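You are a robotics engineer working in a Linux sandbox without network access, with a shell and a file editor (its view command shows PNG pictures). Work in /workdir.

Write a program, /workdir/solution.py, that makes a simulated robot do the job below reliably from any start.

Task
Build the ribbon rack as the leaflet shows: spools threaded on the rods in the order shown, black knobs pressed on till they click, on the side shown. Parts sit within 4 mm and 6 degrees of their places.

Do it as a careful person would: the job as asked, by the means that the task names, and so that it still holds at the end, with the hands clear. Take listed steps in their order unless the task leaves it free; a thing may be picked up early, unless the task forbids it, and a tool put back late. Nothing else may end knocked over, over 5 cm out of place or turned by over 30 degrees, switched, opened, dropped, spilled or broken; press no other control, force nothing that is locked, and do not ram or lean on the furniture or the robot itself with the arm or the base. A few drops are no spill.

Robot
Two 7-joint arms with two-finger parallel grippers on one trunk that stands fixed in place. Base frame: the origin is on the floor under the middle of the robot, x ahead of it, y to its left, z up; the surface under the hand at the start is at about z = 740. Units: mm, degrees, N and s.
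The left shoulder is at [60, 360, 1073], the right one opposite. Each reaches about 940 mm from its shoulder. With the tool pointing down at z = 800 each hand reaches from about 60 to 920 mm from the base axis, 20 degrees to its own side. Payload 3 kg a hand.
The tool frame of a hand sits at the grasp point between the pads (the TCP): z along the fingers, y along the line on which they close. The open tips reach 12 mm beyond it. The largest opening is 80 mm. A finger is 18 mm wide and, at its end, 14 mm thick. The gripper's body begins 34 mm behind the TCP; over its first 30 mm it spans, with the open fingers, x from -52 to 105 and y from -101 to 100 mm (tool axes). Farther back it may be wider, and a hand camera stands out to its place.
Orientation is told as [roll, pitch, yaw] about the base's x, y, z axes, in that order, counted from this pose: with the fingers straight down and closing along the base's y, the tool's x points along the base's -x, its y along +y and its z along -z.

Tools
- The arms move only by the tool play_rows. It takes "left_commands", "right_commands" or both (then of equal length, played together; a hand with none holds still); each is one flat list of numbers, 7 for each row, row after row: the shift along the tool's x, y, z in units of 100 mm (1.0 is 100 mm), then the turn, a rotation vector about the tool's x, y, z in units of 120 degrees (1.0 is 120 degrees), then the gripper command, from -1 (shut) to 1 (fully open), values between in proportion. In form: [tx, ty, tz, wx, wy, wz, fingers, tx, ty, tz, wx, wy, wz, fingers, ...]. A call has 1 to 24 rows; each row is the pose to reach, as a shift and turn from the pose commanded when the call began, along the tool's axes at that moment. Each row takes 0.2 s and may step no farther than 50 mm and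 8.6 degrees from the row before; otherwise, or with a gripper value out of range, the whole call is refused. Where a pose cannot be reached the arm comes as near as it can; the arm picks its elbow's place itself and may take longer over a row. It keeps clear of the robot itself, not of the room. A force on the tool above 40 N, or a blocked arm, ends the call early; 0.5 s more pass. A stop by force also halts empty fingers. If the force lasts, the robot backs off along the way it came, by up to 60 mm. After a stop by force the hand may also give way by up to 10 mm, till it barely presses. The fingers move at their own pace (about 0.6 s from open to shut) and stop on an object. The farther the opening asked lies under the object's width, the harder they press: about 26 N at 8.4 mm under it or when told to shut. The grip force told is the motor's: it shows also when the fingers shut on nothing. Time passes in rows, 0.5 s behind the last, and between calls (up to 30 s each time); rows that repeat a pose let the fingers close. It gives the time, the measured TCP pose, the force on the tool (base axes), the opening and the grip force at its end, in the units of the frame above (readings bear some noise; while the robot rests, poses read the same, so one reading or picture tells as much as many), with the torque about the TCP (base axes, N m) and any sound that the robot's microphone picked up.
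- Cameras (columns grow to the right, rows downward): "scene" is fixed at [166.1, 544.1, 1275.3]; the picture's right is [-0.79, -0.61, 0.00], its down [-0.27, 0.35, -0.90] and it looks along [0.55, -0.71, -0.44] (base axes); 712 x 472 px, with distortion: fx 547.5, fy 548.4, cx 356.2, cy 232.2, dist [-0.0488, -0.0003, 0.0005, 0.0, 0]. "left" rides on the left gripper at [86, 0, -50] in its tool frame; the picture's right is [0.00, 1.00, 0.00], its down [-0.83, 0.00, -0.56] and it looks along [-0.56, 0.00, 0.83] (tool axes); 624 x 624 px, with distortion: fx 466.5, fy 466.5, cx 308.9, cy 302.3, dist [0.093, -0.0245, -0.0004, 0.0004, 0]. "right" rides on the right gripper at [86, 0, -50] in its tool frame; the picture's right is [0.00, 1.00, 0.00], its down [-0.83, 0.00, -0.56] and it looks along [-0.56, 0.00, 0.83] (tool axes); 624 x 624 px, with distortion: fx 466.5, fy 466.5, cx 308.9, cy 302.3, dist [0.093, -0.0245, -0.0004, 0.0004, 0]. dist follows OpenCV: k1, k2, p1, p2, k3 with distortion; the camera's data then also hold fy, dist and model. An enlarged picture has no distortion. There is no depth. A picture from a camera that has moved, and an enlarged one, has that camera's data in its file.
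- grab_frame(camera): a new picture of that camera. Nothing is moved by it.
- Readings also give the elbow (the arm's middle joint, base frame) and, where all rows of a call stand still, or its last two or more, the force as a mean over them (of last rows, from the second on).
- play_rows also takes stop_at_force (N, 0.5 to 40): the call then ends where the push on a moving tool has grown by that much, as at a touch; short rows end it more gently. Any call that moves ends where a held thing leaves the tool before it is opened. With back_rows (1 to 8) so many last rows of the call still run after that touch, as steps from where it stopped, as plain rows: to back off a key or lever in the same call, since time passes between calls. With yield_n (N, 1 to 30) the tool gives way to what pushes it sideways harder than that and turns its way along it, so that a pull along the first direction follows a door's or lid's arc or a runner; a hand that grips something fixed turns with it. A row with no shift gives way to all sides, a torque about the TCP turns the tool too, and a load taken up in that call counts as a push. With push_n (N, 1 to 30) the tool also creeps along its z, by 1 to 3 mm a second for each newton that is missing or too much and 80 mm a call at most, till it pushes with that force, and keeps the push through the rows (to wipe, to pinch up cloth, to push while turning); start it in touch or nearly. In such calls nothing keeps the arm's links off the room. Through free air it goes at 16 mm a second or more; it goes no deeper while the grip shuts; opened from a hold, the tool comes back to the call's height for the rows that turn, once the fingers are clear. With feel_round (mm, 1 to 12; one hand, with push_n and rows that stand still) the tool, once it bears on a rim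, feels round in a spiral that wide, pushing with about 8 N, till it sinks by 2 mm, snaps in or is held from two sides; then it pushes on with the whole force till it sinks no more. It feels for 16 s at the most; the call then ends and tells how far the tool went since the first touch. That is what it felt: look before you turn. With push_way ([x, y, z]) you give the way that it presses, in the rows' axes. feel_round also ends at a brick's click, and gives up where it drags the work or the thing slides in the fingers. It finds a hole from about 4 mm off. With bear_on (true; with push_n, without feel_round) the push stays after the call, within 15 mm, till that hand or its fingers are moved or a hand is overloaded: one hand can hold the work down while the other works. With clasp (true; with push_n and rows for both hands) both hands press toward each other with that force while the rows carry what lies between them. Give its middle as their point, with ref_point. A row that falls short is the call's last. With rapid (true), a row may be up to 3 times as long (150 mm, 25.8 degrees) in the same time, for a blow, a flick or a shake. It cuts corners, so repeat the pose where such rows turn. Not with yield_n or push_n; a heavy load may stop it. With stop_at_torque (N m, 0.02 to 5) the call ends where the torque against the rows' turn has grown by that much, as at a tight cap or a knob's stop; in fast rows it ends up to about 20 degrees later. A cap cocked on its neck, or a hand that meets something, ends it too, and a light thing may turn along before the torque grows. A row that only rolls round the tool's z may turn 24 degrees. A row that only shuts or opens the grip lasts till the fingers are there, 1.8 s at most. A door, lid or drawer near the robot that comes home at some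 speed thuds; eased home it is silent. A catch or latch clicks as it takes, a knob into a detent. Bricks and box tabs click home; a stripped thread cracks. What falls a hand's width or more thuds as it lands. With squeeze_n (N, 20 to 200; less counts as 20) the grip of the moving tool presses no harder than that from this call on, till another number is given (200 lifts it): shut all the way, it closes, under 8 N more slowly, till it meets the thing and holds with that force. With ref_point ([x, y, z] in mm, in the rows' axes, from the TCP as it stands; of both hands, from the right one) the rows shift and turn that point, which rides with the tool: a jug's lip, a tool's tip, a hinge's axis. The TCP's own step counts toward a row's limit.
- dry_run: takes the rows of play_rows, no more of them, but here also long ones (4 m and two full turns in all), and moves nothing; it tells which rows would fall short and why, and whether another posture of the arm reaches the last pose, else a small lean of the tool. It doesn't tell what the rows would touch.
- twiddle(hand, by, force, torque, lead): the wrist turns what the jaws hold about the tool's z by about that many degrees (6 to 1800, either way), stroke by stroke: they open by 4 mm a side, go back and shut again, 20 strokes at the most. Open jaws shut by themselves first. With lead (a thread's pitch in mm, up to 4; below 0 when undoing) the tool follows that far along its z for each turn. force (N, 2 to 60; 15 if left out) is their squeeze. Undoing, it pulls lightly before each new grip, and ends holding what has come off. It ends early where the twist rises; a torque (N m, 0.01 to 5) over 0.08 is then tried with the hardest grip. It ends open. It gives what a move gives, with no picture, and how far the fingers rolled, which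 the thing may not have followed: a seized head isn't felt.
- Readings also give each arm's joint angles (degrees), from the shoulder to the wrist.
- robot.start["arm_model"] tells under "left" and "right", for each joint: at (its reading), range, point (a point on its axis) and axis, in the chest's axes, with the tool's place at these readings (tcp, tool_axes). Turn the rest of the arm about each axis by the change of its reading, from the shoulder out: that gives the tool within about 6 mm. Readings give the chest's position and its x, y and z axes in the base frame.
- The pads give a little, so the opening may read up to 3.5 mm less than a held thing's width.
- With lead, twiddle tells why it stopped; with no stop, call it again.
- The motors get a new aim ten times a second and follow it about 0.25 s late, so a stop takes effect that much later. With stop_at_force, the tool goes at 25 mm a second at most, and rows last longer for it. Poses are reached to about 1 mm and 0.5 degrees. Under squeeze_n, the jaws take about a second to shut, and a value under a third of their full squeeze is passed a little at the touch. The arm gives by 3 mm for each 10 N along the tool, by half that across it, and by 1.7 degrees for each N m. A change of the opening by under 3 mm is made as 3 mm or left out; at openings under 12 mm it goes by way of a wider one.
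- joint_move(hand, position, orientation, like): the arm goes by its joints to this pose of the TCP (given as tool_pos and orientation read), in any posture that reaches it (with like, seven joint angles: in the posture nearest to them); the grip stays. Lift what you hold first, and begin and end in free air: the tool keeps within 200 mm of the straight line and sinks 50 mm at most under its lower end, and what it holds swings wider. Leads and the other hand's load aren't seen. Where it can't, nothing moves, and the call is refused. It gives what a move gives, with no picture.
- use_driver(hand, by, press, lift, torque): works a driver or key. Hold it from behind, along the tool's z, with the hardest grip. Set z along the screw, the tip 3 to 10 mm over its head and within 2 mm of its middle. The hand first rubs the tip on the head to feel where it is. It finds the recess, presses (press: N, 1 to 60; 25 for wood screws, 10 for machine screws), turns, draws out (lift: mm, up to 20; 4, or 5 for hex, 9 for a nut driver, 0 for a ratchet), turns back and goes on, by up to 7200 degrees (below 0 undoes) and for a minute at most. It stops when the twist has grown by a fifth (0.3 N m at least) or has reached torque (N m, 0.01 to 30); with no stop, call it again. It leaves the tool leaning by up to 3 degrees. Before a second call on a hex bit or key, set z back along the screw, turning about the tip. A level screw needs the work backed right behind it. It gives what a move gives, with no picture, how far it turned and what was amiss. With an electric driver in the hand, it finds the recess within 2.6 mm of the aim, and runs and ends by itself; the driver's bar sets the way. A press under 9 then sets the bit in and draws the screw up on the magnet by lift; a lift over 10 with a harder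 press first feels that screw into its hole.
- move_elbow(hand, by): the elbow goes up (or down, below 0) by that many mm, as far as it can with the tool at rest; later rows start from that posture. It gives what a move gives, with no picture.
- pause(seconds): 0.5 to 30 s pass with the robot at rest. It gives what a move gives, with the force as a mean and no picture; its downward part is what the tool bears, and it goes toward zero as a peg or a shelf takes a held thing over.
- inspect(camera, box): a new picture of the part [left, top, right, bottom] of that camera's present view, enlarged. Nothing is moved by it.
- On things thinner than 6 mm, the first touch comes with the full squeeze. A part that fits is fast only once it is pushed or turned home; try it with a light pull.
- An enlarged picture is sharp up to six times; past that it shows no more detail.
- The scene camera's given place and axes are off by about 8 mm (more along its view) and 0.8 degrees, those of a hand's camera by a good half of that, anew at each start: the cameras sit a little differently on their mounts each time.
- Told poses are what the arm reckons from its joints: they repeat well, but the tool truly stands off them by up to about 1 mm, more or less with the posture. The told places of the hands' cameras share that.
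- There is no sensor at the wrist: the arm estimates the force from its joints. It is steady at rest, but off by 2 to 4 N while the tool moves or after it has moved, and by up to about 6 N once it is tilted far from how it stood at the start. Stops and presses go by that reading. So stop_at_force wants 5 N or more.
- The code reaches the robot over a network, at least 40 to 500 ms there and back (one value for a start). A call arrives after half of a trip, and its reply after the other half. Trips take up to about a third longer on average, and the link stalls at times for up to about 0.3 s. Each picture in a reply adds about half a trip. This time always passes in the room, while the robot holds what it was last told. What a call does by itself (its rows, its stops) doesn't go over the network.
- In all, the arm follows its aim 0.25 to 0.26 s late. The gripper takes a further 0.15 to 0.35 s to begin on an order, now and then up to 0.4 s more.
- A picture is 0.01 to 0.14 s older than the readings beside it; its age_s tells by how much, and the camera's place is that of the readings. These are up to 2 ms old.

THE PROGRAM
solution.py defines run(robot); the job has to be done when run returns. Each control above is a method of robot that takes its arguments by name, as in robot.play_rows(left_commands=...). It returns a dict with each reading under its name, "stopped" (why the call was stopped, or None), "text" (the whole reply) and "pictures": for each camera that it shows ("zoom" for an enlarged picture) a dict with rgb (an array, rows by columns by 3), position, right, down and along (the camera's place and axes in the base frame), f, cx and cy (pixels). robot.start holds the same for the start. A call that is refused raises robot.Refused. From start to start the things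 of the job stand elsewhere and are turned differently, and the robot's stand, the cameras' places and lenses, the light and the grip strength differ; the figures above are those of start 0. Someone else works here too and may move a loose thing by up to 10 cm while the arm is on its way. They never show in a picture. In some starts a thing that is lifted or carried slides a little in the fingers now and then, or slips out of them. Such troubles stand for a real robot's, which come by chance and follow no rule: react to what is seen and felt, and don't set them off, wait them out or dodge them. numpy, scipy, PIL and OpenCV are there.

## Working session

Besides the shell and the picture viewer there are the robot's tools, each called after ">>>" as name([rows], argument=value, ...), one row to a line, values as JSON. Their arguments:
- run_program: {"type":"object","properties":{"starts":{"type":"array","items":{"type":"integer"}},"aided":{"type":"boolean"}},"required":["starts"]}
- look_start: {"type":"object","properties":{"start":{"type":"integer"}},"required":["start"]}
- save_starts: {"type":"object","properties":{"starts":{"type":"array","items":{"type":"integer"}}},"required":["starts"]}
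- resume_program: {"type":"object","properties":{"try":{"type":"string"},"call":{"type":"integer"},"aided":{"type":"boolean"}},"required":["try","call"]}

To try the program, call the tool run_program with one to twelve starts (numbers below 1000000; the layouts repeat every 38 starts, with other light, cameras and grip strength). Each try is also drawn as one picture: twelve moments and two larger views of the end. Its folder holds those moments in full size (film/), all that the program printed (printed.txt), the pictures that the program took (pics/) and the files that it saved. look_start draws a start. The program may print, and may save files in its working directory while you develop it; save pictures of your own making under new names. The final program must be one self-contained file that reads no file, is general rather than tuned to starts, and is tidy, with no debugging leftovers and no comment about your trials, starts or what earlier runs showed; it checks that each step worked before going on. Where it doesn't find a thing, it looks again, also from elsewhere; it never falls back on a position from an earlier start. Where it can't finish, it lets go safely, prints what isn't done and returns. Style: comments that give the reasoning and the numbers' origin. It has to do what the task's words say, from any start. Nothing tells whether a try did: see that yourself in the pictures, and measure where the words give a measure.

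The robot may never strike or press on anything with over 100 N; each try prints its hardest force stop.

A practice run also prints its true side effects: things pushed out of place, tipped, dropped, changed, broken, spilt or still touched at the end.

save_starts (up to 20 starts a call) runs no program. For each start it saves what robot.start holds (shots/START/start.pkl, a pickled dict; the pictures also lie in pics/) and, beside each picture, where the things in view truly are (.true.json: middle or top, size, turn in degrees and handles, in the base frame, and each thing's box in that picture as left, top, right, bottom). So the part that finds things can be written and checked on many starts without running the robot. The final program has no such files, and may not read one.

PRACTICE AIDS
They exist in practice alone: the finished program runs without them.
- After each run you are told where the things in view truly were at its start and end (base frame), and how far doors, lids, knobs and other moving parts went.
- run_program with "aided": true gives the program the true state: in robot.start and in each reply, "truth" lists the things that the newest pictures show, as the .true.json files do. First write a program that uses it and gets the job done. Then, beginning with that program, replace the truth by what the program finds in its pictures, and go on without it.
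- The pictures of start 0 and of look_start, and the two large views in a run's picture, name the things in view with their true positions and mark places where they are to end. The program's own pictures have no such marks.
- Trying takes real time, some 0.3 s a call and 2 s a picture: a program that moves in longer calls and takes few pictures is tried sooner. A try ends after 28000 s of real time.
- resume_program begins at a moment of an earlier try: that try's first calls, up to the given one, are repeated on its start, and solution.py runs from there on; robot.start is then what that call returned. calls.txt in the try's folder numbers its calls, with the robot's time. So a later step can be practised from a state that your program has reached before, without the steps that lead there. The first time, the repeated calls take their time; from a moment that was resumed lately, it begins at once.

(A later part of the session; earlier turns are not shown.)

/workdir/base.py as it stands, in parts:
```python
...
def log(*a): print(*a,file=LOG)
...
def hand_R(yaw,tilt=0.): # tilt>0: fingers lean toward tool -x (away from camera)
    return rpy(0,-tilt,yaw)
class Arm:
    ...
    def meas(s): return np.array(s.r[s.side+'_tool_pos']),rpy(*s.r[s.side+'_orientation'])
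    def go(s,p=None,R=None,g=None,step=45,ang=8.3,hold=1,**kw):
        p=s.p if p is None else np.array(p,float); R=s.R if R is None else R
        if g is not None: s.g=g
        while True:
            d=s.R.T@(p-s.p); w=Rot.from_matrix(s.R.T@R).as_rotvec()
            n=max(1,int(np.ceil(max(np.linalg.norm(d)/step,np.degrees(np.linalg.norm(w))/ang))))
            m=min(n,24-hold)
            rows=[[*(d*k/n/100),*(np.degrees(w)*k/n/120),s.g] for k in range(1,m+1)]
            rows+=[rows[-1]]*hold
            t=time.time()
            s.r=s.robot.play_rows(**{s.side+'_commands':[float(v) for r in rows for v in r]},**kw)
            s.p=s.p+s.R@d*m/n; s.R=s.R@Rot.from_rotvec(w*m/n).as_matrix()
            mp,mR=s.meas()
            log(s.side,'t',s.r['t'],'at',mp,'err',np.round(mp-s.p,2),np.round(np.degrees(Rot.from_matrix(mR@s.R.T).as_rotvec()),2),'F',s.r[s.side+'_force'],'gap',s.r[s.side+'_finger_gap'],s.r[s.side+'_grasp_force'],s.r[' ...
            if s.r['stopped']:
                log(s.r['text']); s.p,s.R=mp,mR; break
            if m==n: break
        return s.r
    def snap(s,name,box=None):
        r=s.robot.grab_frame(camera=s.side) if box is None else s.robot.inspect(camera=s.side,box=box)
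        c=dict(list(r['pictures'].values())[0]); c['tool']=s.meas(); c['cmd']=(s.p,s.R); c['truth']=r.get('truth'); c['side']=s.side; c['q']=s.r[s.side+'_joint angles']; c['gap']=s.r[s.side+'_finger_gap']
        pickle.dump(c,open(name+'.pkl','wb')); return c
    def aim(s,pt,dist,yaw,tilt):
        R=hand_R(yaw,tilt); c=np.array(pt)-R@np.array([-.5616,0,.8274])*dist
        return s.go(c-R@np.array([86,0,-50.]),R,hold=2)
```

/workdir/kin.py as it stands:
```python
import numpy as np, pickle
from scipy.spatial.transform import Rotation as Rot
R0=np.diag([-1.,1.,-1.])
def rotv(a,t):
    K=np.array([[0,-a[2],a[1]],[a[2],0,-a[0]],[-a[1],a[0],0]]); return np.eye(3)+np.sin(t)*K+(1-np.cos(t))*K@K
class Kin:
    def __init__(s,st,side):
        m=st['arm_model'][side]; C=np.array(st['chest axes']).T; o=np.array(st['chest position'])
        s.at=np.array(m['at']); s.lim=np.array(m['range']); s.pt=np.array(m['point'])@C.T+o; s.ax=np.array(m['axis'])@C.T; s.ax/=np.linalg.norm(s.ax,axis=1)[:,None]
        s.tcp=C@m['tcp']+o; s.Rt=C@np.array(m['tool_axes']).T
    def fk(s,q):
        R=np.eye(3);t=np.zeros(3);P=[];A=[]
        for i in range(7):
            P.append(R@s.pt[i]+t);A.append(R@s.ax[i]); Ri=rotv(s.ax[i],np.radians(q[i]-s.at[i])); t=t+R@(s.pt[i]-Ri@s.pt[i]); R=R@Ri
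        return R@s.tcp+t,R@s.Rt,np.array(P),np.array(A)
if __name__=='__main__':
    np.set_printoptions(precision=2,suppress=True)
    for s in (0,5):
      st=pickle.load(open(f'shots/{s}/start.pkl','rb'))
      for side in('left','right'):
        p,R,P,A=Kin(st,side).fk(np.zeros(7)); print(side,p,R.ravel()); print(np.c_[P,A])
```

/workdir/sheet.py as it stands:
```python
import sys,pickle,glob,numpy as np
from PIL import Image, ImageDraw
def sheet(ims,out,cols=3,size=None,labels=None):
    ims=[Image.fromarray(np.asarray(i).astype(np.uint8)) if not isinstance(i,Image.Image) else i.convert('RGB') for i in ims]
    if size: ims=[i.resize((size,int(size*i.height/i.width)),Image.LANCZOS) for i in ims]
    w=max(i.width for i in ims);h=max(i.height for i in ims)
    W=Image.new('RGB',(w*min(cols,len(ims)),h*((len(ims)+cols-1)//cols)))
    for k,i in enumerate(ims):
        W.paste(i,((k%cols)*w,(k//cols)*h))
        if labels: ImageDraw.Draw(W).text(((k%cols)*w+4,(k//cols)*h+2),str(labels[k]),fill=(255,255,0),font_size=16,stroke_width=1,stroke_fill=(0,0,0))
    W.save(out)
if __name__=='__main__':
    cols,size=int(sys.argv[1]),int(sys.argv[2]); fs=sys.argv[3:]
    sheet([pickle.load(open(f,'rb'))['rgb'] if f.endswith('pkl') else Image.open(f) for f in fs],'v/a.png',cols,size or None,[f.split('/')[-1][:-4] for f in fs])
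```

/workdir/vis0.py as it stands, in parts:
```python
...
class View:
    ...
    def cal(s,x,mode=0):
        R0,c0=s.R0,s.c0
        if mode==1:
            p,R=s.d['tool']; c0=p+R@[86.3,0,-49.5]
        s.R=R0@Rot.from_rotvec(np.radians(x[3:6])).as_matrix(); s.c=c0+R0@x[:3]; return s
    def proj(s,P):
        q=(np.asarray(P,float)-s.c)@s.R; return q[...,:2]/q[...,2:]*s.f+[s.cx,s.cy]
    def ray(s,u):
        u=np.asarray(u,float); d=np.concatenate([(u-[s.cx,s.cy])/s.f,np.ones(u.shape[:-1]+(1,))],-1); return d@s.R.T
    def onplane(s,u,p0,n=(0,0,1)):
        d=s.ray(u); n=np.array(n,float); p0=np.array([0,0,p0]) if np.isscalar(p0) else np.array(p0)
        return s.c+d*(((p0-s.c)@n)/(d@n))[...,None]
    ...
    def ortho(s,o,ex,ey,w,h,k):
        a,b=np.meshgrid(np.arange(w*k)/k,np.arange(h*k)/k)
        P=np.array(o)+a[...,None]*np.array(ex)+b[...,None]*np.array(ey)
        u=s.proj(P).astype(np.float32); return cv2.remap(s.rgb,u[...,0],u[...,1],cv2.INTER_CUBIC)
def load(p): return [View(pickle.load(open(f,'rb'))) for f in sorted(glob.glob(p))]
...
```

```bash
cd /workdir; python3 - <<'E'
from vis0 import *
V=load('runs/006_start2/p*.pkl'); x=np.load('cal6_1.npy')
for v in V: v.cal(x,1)
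print(V[14].onplane(np.array([230,270])*1.56,761),V[14].onplane(np.array([272,206])*1.56,752))
E
python3 - <<'E'
s=open('/workdir/base.py').read()
s=s.replace("""            if s.r['stopped']:
""","""            ex=[k for k in s.r if not k.startswith(('left_','right_','chest','left joints','right joints')) and k not in('t','text','stopped','truth','pictures')]
            if ex: log('   EXTRA',{k:s.r[k] for k in ex})
            if np.linalg.norm(mp-s.p)>3 and not s.r['stopped']: log('   SHORT',s.r['text'].split('\\n')[-5:]); s.p,s.R=mp,mR
            if s.r['stopped']:
""").replace("log(s.r['text']); s.p","log('   STOP',s.r['stopped']); s.p")
s+='''    def zoom(s,name,pt,size):
        p,R=s.meas(); Rc=R@np.array([[0,1,0],[-.8274,0,-.5616],[-.5616,0,.8274]]).T; q=(np.array(pt)-p-R@[86,0,-50])@Rc
        u=q[:2]/q[2]*466+[309,302]; h=max(52,size/q[2]*466/2); u=np.clip(u,h,624-h)
        return s.snap(name,[int(u[0]-h),int(u[1]-h),int(u[0]+h),int(u[1]+h)])
'''
open('/workdir/base.py','w').write(s)
E
cat > solution.py <<'E'
import sys; sys.path.insert(0,'/workdir')
from base import *
def run(robot):
    L,R=Arm(robot,'left'),Arm(robot,'right')
    L.go([450,400,1050])
    F=[0,0,624,624]
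    for k,(yaw,tilt) in enumerate([(0,0),(0,-20),(80,-10),(-70,0),(-30,20)]):
        R.aim([690,-330,769],200,yaw,tilt); R.snap(f'c{k}',F)
    R.aim([797,-233,760],220,70,25); R.zoom('rail0',[797,-233,760],200); R.zoom('rail1',[735,-236,760],50)
    R.go([600,-300,1000],hand_R(0))
    R.aim([611,-155,830],200,0,45); R.zoom('rod0',[611,-155,825],190); R.zoom('rod1',[611,-155,770],70); R.zoom('rod2',[611,-155,890],50)
    R.aim([611,-155,770],200,0,50); R.zoom('rod3',[611,-155,770],70)
    R.aim([590,-20,761],200,0,45); R.zoom('knob0',[590,-20,761],70); R.snap('room0',F)
    R.aim([590,-20,761],200,-35,35); R.zoom('knob1',[590,-20,761],70)
    R.aim([590,-20,761],200,50,35); R.zoom('knob2',[590,-20,761],70)
    R.go([520,-100,1000],hand_R(0,0))
    R.aim([590,-20,761],230,0,-30); R.zoom('knob3',[590,-20,761],70); R.zoom('knob4',[530,20,752],70)
    R.go([600,-300,1050],hand_R(0,0))
    R.aim([611,-155,761],260,0,-30); R.zoom('rod4',[611,-155,761],80)
    R.go([600,-300,1050],hand_R(0,50)); R.snap('room1',F)
    R.go([700,-300,1300],hand_R(0,50)); R.snap('room2',F)
    R.go([600,-200,1200],hand_R(40,50)); R.snap('room3',F)
    R.go([600,-200,1200],hand_R(-40,50)); R.snap('room4',F)
    R.snap('fing0',[0,420,204,624]); R.go(g=0,hold=5); R.snap('fing1',[100,420,304,624]); R.go(g=-1,hold=5); R.snap('fing2',[210,420,414,624])
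    L.go([500,100,1150],hand_R(-90,56)); R.go([600,-250,1130],hand_R(0,0),g=1); L.snap('hand0',F)
    R.go(R=hand_R(90,0)); L.snap('hand1',F)
E
```

```text
[595.465 -31.151 761.   ] [534.219  -0.903 752.   ]
```

```bash
cd /workdir; sed -i 's/590,-20,761/595,-31,761/g; s/530,20,752/534,-1,752/' solution.py
```

```text
(no output)
```

>>> run_program(starts=[2])

```text
start 2: the program ran to its end; ended at 82 s after 53 calls; force stops 0; side effects: none; picture: runs/007_start2/film.png
truly, at the start (base frame, mm): ribbon rack base middle [765.0, -43.0, 758.0], turned -89.0 degrees; notched rack side middle [788.0, 95.0, 811.0], turned -89.0 degrees; cross rail middle [793.0, 147.0, 759.0], turned -1.0 degrees; ribbon rod middle [609.0, 65.0, 822.0], turned -89.0 degrees; small red ribbon spool middle [760.0, -301.0, 759.0], turned -89.0 degrees; small orange ribbon spool middle [715.0, 222.0, 759.0], turned 9.0 degrees; small yellow ribbon spool middle [633.0, -276.0, 759.0], turned 94.0 degrees; small green ribbon spool middle [610.0, 184.0, 759.0], turned 49.0 degrees; small teal ribbon spool middle [854.0, -300.0, 759.0], turned -89.0 degrees; notched rack side middle [792.0, -181.0, 811.0], turned -89.0 degrees; cross rail middle [797.0, -233.0, 759.0], turned 3.0 degrees; ribbon rod middle [611.0, -155.0, 822.0], turned -89.0 degrees; small blue ribbon spool middle [848.0, 216.0, 759.0], turned -89.0 degrees; small purple ribbon spool middle [650.0, -360.0, 759.0], turned 175.0 degrees; small pink ribbon spool middle [620.0, 286.0, 759.0], turned 92.0 degrees; small white ribbon spool middle [738.0, -389.0, 759.0], turned 124.0 degrees
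truly, at the end (base frame, mm): ribbon rack base middle [765.0, -43.0, 758.0], turned -89.0 degrees; notched rack side middle [788.0, 95.0, 811.0], turned -89.0 degrees; cross rail middle [793.0, 147.0, 759.0], turned -1.0 degrees; ribbon rod middle [609.0, 65.0, 822.0], turned -89.0 degrees; small red ribbon spool middle [760.0, -301.0, 759.0], turned -89.0 degrees; small orange ribbon spool middle [715.0, 222.0, 759.0], turned 9.0 degrees; small yellow ribbon spool middle [633.0, -276.0, 759.0], turned 94.0 degrees; small green ribbon spool middle [610.0, 184.0, 759.0], turned 49.0 degrees; small teal ribbon spool middle [854.0, -300.0, 759.0], turned -89.0 degrees; notched rack side middle [792.0, -181.0, 811.0], turned -89.0 degrees; cross rail middle [797.0, -233.0, 759.0], turned 3.0 degrees; ribbon rod middle [611.0, -155.0, 822.0], turned -89.0 degrees; small blue ribbon spool middle [848.0, 216.0, 759.0], turned -89.0 degrees; small purple ribbon spool middle [650.0, -360.0, 759.0], turned 175.0 degrees; small pink ribbon spool middle [620.0, 286.0, 759.0], turned 92.0 degrees; small white ribbon spool middle [738.0, -389.0, 759.0], turned 124.0 degrees
```

```bash
cd /workdir; d=$(ls -d runs/* | tail -1); grep -E "EXTRA|SHORT|STOP" $d/log.txt | cut -c1-330 | head; python3 sheet.py 5 380 $d/[rkfh]*.pkl
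```

```text
   EXTRA {'right hand out of reach, approached as far as the arm can': 'row 5 (row 5: joint 2, 7 at its end (1 is at the shoulder); short by 12.0 mm and 8.0 degrees)'}
   SHORT ['right_elbow: [379.1, -409.0, 1021.9]', 'right hand out of reach, approached as far as the arm can: row 5 (row 5: joint 2, 7 at its end (1 is at the shoulder); short by 12.0 mm and 8.0 degrees)', "right joints allow a turn about the tool's z of: [0.0, -340.0]", 'chest position: [-0.2, 0.1, 1073.1]', 'chest axes: [[1.0,
```

View /workdir/v/a.png

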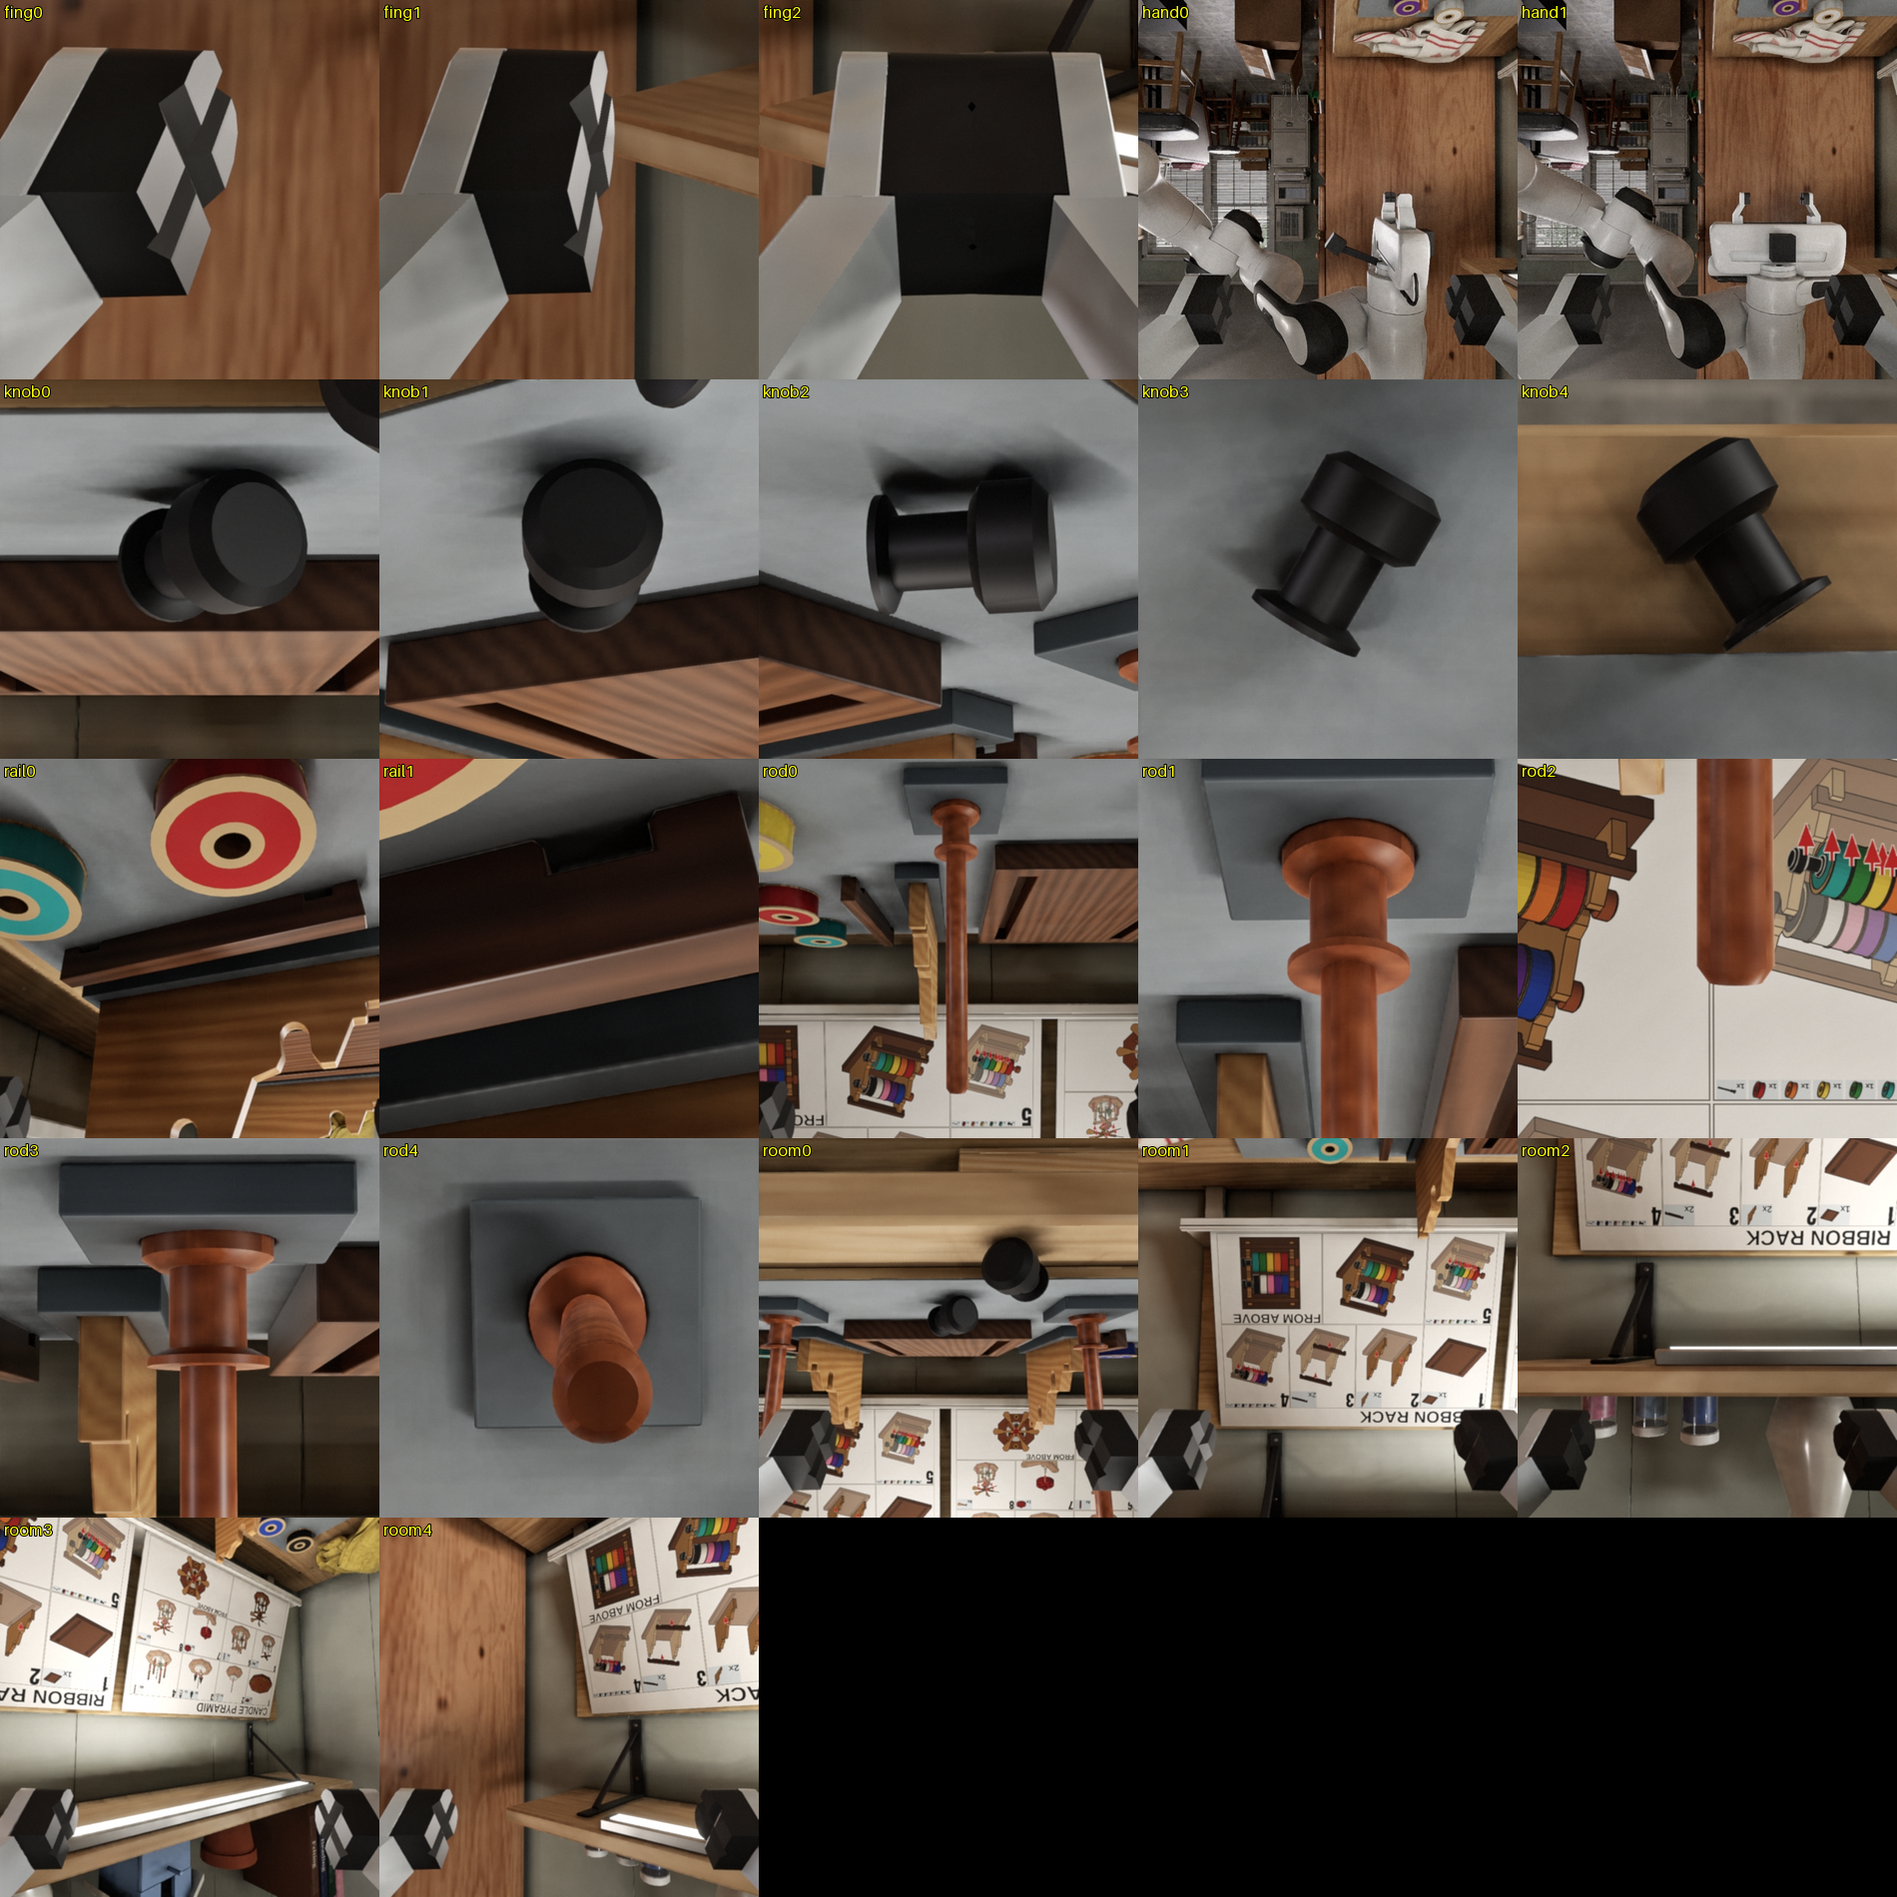

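```bash
cd /workdir
cat > m2.py <<'E'
from vis0 import *
from sheet import sheet
from PIL import Image, ImageDraw
D='runs/007_start2/'
st=pickle.load(open('runs/006_start2/p00.pkl','rb'))['truth']
x=np.load('cal6_1.npy')
def L(n): return View(pickle.load(open(D+n+'.pkl','rb'))).cal(x,1)
def grid(im,k,x0,y0,st=10,sy=1):
    im=Image.fromarray(((im/255.)**.6*255).astype(np.uint8)); d=ImageDraw.Draw(im,'RGBA')
    for i in range(0,im.width,k*st): d.line([(i,0),(i,im.height)],fill=(0,255,255,70)); d.text((i+1,0),str(x0+i//k),fill=(255,255,0))
    for i in range(0,im.height,k*st): d.line([(0,i),(im.width,i)],fill=(0,255,255,70)); d.text((0,i+1),str(y0+sy*i//k),fill=(255,255,0))
    return im
X,Y,Z=np.eye(3)
if __name__=='__main__':
    ims=[]
    ims.append(grid(L('rod3').ortho([611,-185,789],Y,-Z,60,50,10),10,-30,40,2,-1))
    ims.append(grid(L('rod2').ortho([611,-185,919],Y,-Z,60,50,10),10,-30,170,2,-1))
    ims.append(grid(L('rod4').ortho([611-30,-185,759],Y,X,60,60,10),10,-30,-30,2))
    a=np.radians(-30); e=np.array([np.cos(a),np.sin(a),0]); f=np.cross(Z,e)
    ims.append(grid(L('knob3').ortho(np.array([595,-31,760.5])-26*e-26*f,e,f,52,52,12),12,-26,-26,2))
    a=np.radians(3); e=np.array([np.cos(a),np.sin(a),0]); f=np.cross(Z,e)
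    ims.append(grid(L('rail1').ortho(np.array([797,-233,779])-90*e-6*f,e,-Z,50,36,12),12,-90,30,2,-1))
    sheet(ims,'v/a.png',3)
    def tri(obs):
        A=np.zeros((3,3));b=np.zeros(3)
        for n,u in obs:
            v=L(n); d=v.ray(np.array(u)*624/380); d/=np.linalg.norm(d); M=np.eye(3)-np.outer(d,d); A+=M; b+=M@v.c
        P=np.linalg.solve(A,b); return (P-[790,-43,0]).round(0),[(L(n).proj(P)*380/624-u).round(0) for n,u in obs]
    print('leaflet top right',tri([('room1',(83,286)),('room2',(38,110)),('room4',(194,187))]))
    print('ledge right end',tri([('room1',(43,91)),('room4',(173,42))]))
    print('bracket tip',tri([('room2',(78,223)),('room4',(201,297))]))
    print('lamp end',tri([('room2',(139,225)),('room4',(222,312))]))
    v=L('room4'); print('shelf corner ray',v.c-[790,-43,0],v.ray(np.array([129,294])*624/380))
    v=L('room2'); print('shelf front low',[v.onplane(np.array([190,r])*624/380,1300)-[790,-43,0] for r in(234,)],v.c-[790,-43,0],v.ray(np.array([190,234])*624/380),v.ray(np.array([190,257])*624/380))
E
python3 m2.py
```

```text
leaflet top right (array([ 165., -433., 1132.]), [array([-13.,   4.]), array([  9., -12.]), array([5., 6.])])
ledge right end (array([ 132., -470.,  842.]), [array([ 1., -1.]), array([-1.,  1.])])
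bracket tip (array([  57., -348., 1279.]), [array([1., 1.]), array([-0., -1.])])
lamp end (array([  25., -294., 1279.]), [array([1., 1.]), array([-0., -1.])])
shelf corner ray [-260.133 -101.977 1169.864] [ 0.659 -0.821  0.27 ]
shelf front low [array([ 255.268, -258.067, 1300.   ])] [-180.036 -260.844 1270.032] [1.012 0.006 0.07 ] [1.02  0.007 0.148]
```

View /workdir/v/a.png

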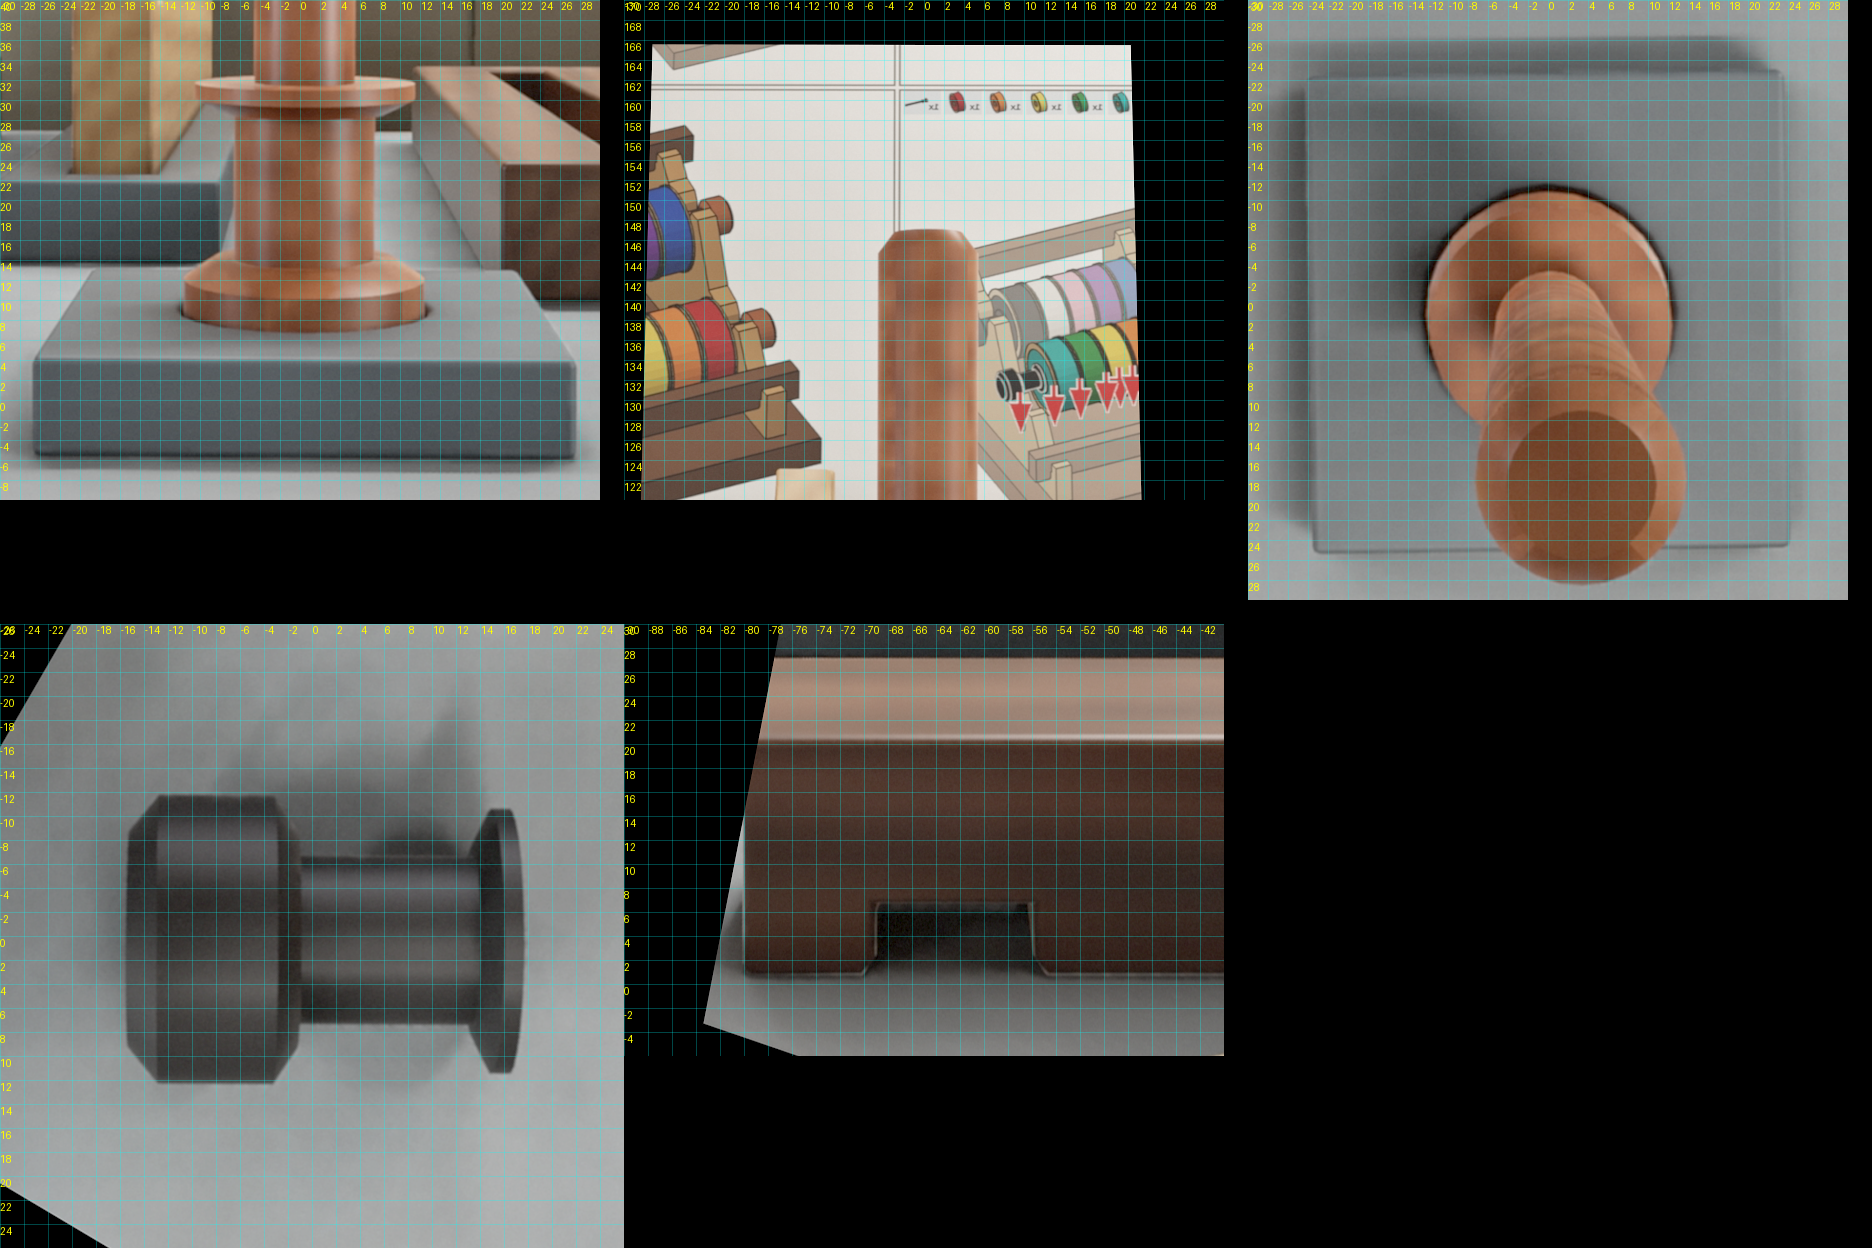

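```bash
cd /workdir
python3 - <<'E'
from vis0 import *
for run in ('006_start2/p*','007_start2/*'):
  A=[];B=[]
  for v in load(f'runs/{run}.pkl'):
    if v.d['side']!='right': continue
    p,R=v.d['tool']; A.append(np.c_[R,np.eye(3)]); B.append(v.c0-p)
  x=np.linalg.lstsq(np.concatenate(A),np.concatenate(B),rcond=None)[0]; print(x,(np.concatenate(A)@x-np.concatenate(B)).reshape(-1,3).std(0))
  print((np.concatenate(B)-np.concatenate(A)[:,:3]@x[:3]).reshape(-1,3).T.round(1))
E
cut -c1-200 runs/007_start2/log.txt | grep -v EXTRA | sed -n 8,16p
python3 - <<'E'
import sys; sys.path.insert(0,'/workdir')
from m2 import *
sift=cv2.SIFT_create()
a=np.radians(1.0); M=np.array([[np.cos(a),-np.sin(a),0],[np.sin(a),np.cos(a),0],[0,0,1]])
pts=[]
for n1,n2 in(('room1','room4'),('room0','room1'),('room1','room2'),('room1','room3')):
    v,w=L(n1),L(n2); k1,d1=sift.detectAndCompute(cv2.cvtColor(v.rgb,cv2.COLOR_RGB2GRAY),None); k2,d2=sift.detectAndCompute(cv2.cvtColor(w.rgb,cv2.COLOR_RGB2GRAY),None)
    for m,n in cv2.BFMatcher().knnMatch(d1,d2,2):
        if m.distance>.75*n.distance: continue
        A=np.zeros((3,3));b=np.zeros(3)
        for vv,u in((v,k1[m.queryIdx].pt),(w,k2[m.trainIdx].pt)):
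            d=vv.ray(u); d/=np.linalg.norm(d); Q=np.eye(3)-np.outer(d,d); A+=Q; b+=Q@vv.c
        P=np.linalg.solve(A,b)
        if np.linalg.norm(v.proj(P)-k1[m.queryIdx].pt)<1.5: pts.append(M.T@(P-[790,-43,0]))
pts=np.array(pts); pts=pts[(pts[:,0]>50)&(pts[:,0]<300)&(pts[:,2]>840)&(pts[:,2]<1130)]
r=least_squares(lambda x:x[0]+x[1]*(pts[:,2]-850)-pts[:,0],[150,0],loss='cauchy'); print(len(pts),r.x,np.median(abs(r.fun)))
im=[]
for n in('room1','room0','room4','room3'):
    v=L(n); I=v.rgb.copy()
    for col,Q in(((255,0,0),[(115,-470,825),(115,470,825)]),((0,255,0),[(115,-470,845),(115,470,845)]),((0,0,255),[(10,-445,1283),(10,445,1283)]),((255,0,255),[(200,-570,740),(200,-570,1300),(-100,-570,1300)]),((255,0,255),[(200,570,740),(200,570,1300),(-100,570,1300)]),((255,255,0),[(-290,-570,740),(200,-570,740),(200,570,740),(-290,570,740),(-290,-570,740)])):
        for p0,p1 in zip(Q[:-1],Q[1:]):
            P=np.linspace(p0,p1,200)@M.T+[790,-43,0]; P=P[((P-v.c)@v.R)[:,2]>50]
            for u in v.proj(P): cv2.circle(I,tuple(np.clip(u,-999,999).astype(int)),1,col,-1)
    im.append(I)
for n in('hand0','hand1'):
    v=View(pickle.load(open(D+n+'.pkl','rb'))); I=v.rgb.copy(); im.append(cv2.resize(I[300:560,270:560],None,fx=2.15,fy=2.15,interpolation=cv2.INTER_CUBIC))
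sheet(im,'v/a.png',3)
E
```

```text
[ 86.254   0.136 -50.505  -0.365  -0.509  -1.005] [0.2   0.23  0.155]
[[-0.1 -0.3 -0.6 -0.8 -0.5 -0.3 -0.3 -0.7 -0.4 -0.1 -0.4 -0.  -0.3 -0.2 -0.3 -0.4]
 [-0.6 -0.3 -0.5 -0.8 -1.  -0.2 -0.1 -0.4 -0.4 -0.6 -0.6 -0.6 -0.6 -0.3 -0.7 -0.5]
 [-1.  -0.6 -1.3 -1.  -1.  -1.  -1.  -1.1 -0.9 -0.8 -1.2 -1.  -1.  -0.9 -1.2 -1.1]]
[ 86.102  -0.072 -50.25   -0.663  -0.488  -0.856] [0.217 0.196 0.19 ]
[[-0.3 -0.5 -0.6 -0.5 -0.8 -0.8 -0.8 -0.8 -0.7 -0.4 -0.7 -0.6 -0.6 -0.5 -0.5 -0.6 -0.6 -0.6 -0.7 -1.5 -0.7 -0.7 -0.6 -0.9 -0.8]
 [-0.3 -0.7 -0.5 -0.6 -0.6 -0.7 -0.4 -0.4 -0.9 -0.5 -0.5 -0.3 -0.3 -0.5 -0.5 -0.3 -0.3 -0.3 -0.5 -0.2 -1.  -0.6 -0.3 -0.5 -0.7]
 [-0.7 -1.1 -0.6 -0.6 -0.9 -0.9 -0.9 -0.9 -0.9 -0.8 -1.1 -0.9 -0.8 -0.6 -0.5 -0.9 -0.9 -0.9 -0.9 -1.2 -0.9 -0.6 -1.3 -0.8 -0.8]]
right t 26.7 at [ 599.5 -300.3  999.8] err [-0.5 -0.3 -0.2] [-0.1 -0.3  0.1] F [1.0, -0.8, -0.1] gap 79.9 0.0 None [-35.3, 5.1, 42.1, 125.0, -4.6, 51.1, 9.6]
right t 30.2 at [ 510.7 -155.2  893.1] err [-0.03 -0.2   0.05] [ 0.07 -0.2  -0.03] F [-1.1, -2.3, 0.5] gap 79.9 0.0 None [-59.2, 37.5, 81.8, 148.1, -124.0, 48.7, 118.5]
right t 33.2 at [ 505.6 -155.4  824. ] err [-0.02 -0.4  -0.07] [ 0.   0.1 -0.2] F [-0.8, -1.1, -0.5] gap 79.9 0.0 None [-54.1, 59.2, 71.1, 149.5, -144.3, 67.9, 118.7]
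right t 35.4 at [494.6 -30.5 823.7] err [-0.13  0.5  -0.35] [-0.14  0.   -0.24] F [-0.7, -0.6, 0.7] gap 79.9 0.0 None [-35.7, 74.4, 74.8, 138.6, -135.1, 82.3, 112.9]
right t 38.1 at [518.7   9.1 837.5] err [ -4.38 -10.26  -3.  ] [-0.92 -1.67  7.36] F [-0.1, -1.7, -2.3] gap 79.9 0.0 None [-23.6, 98.6, 87.8, 122.2, -130.3, 113.0, 118.8]
   SHORT ['right_elbow: [379.1, -409.0, 1021.9]', 'right hand out of reach, approached as far as the arm can: row 5 (row 5: joint 2, 7 at its end (1 is at the shoulder); short by 12.0 mm and 8.0 degre
right t 41.8 at [539.2 -98.7 840.9] err [ 0.63 -0.44  0.4 ] [ 0.23 -0.19  0.1 ] F [-1.4, -0.3, 2.7] gap 79.9 0.0 None [-58.5, 77.4, 71.8, 133.9, -116.0, 37.5, 38.2]
right t 44.8 at [ 519.5 -100.8 1000.2] err [-0.5 -0.8  0.2] [ 0.3 -0.2  0. ] F [-1.1, 0.1, -2.2] gap 79.9 0.0 None [-51.9, 61.2, 97.1, 123.0, -62.0, 79.8, 70.5]
right t 47.0 at [627.9 -31.1 904.5] err [ 0.13 -0.1   0.41] [0.09 0.   0.05] F [-0.5, 0.0, -1.8] gap 79.9 0.0 None [-12.6, 75.9, 75.9, 66.3, -47.9, 102.1, 51.9]
684 [122.147   0.246] 1.2949525332387708
```

View /workdir/v/a.png

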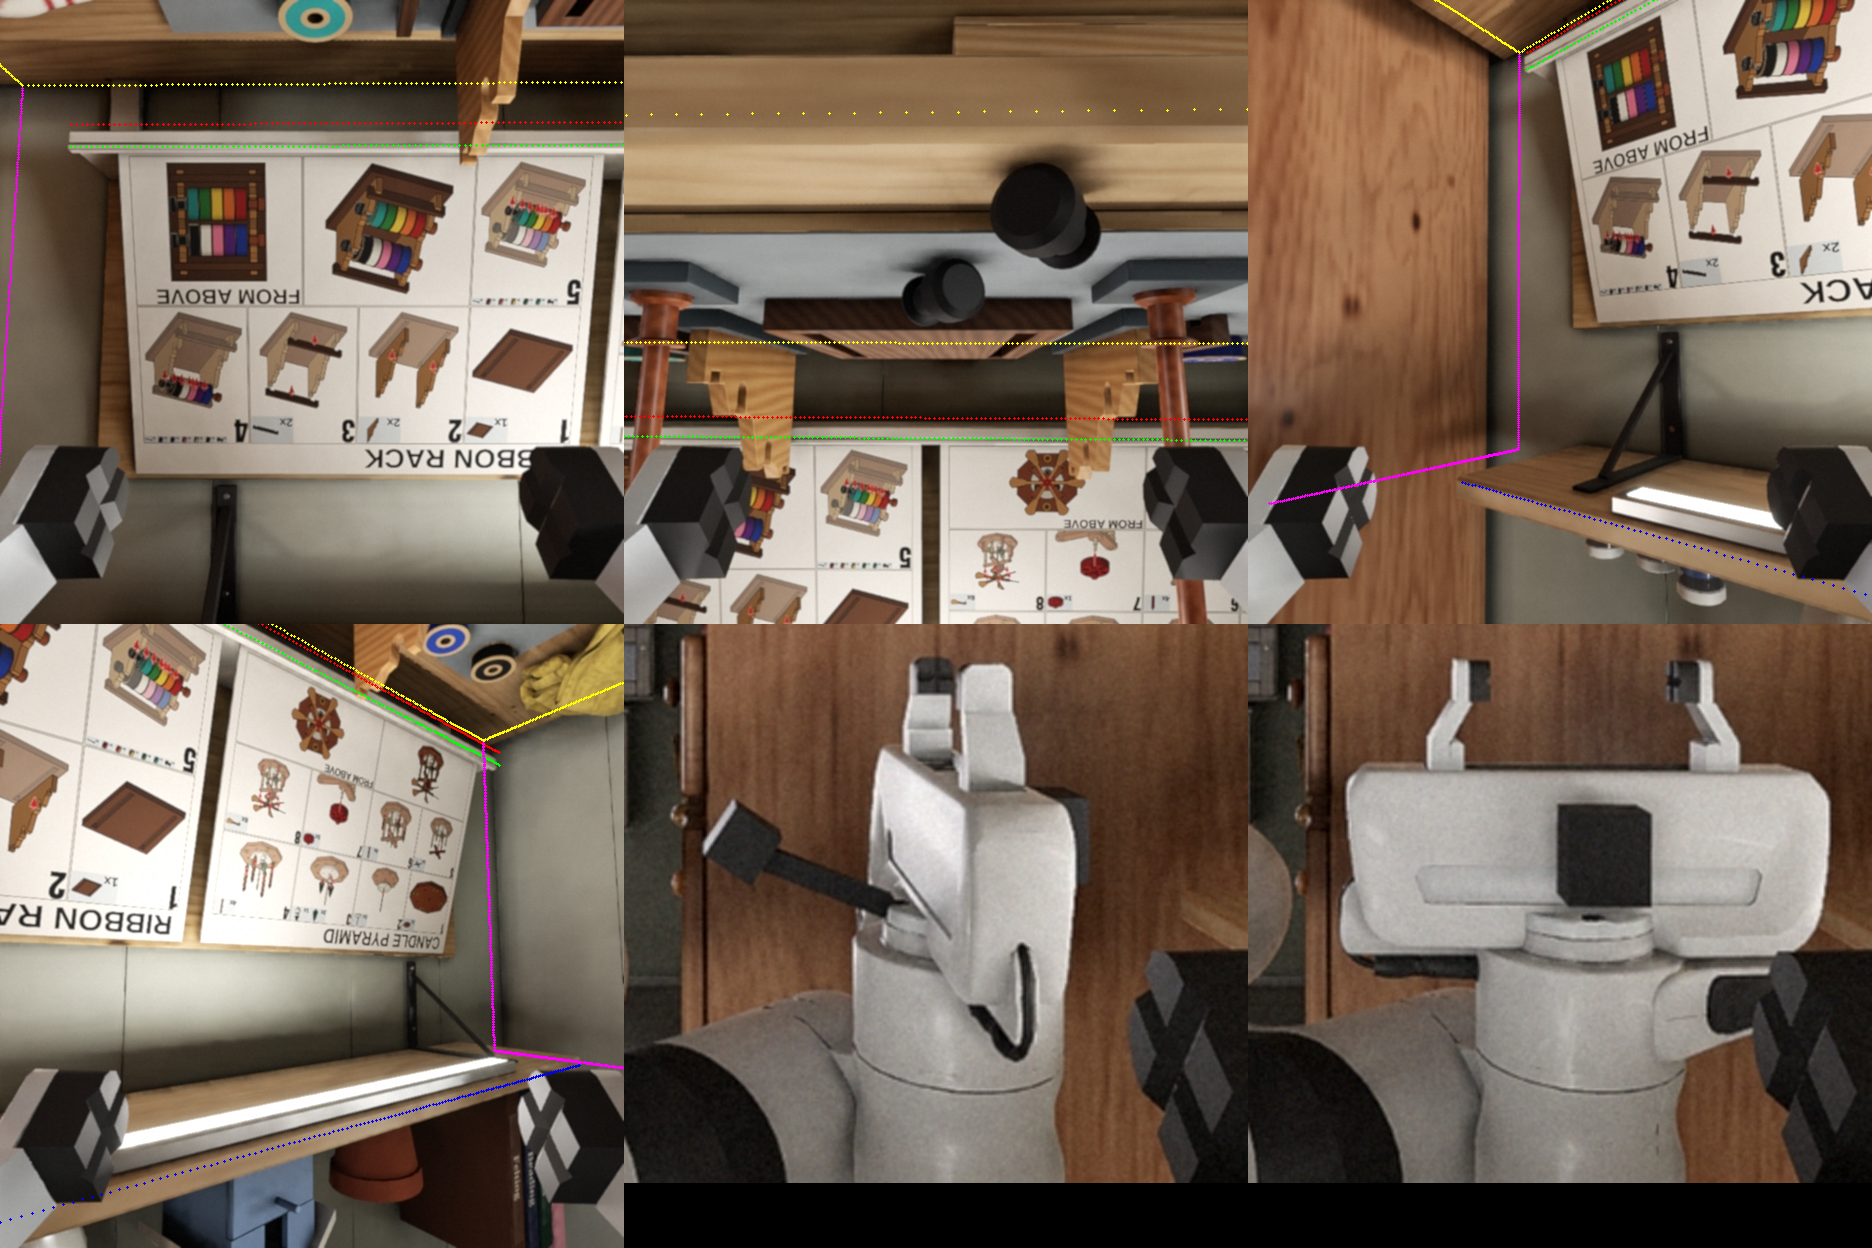

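```bash
cd /workdir
python3 - <<'E'
from m2 import *
from base import hand_R
ims=[]
for n,yaw,off in(('hand0',0,0),('hand0',0,100),('hand1',90,0),('hand1',90,-45)):
    v=View(pickle.load(open(D+n+'.pkl','rb'))); R=hand_R(yaw); p=np.array([600,-250,1130.])
    if yaw==0: ims.append(grid(v.ortho(p+R@[-130,off,30],R[:,0],-R[:,2],260,260,3),3,-130,30,10,-1))
    else: ims.append(grid(v.ortho(p+R@[off,-130,30],R[:,1],-R[:,2],260,260,3),3,-130,30,10,-1))
sheet(ims,'v/a.png',2)
E
rm -f log.txt
```

```text
(no output)
```

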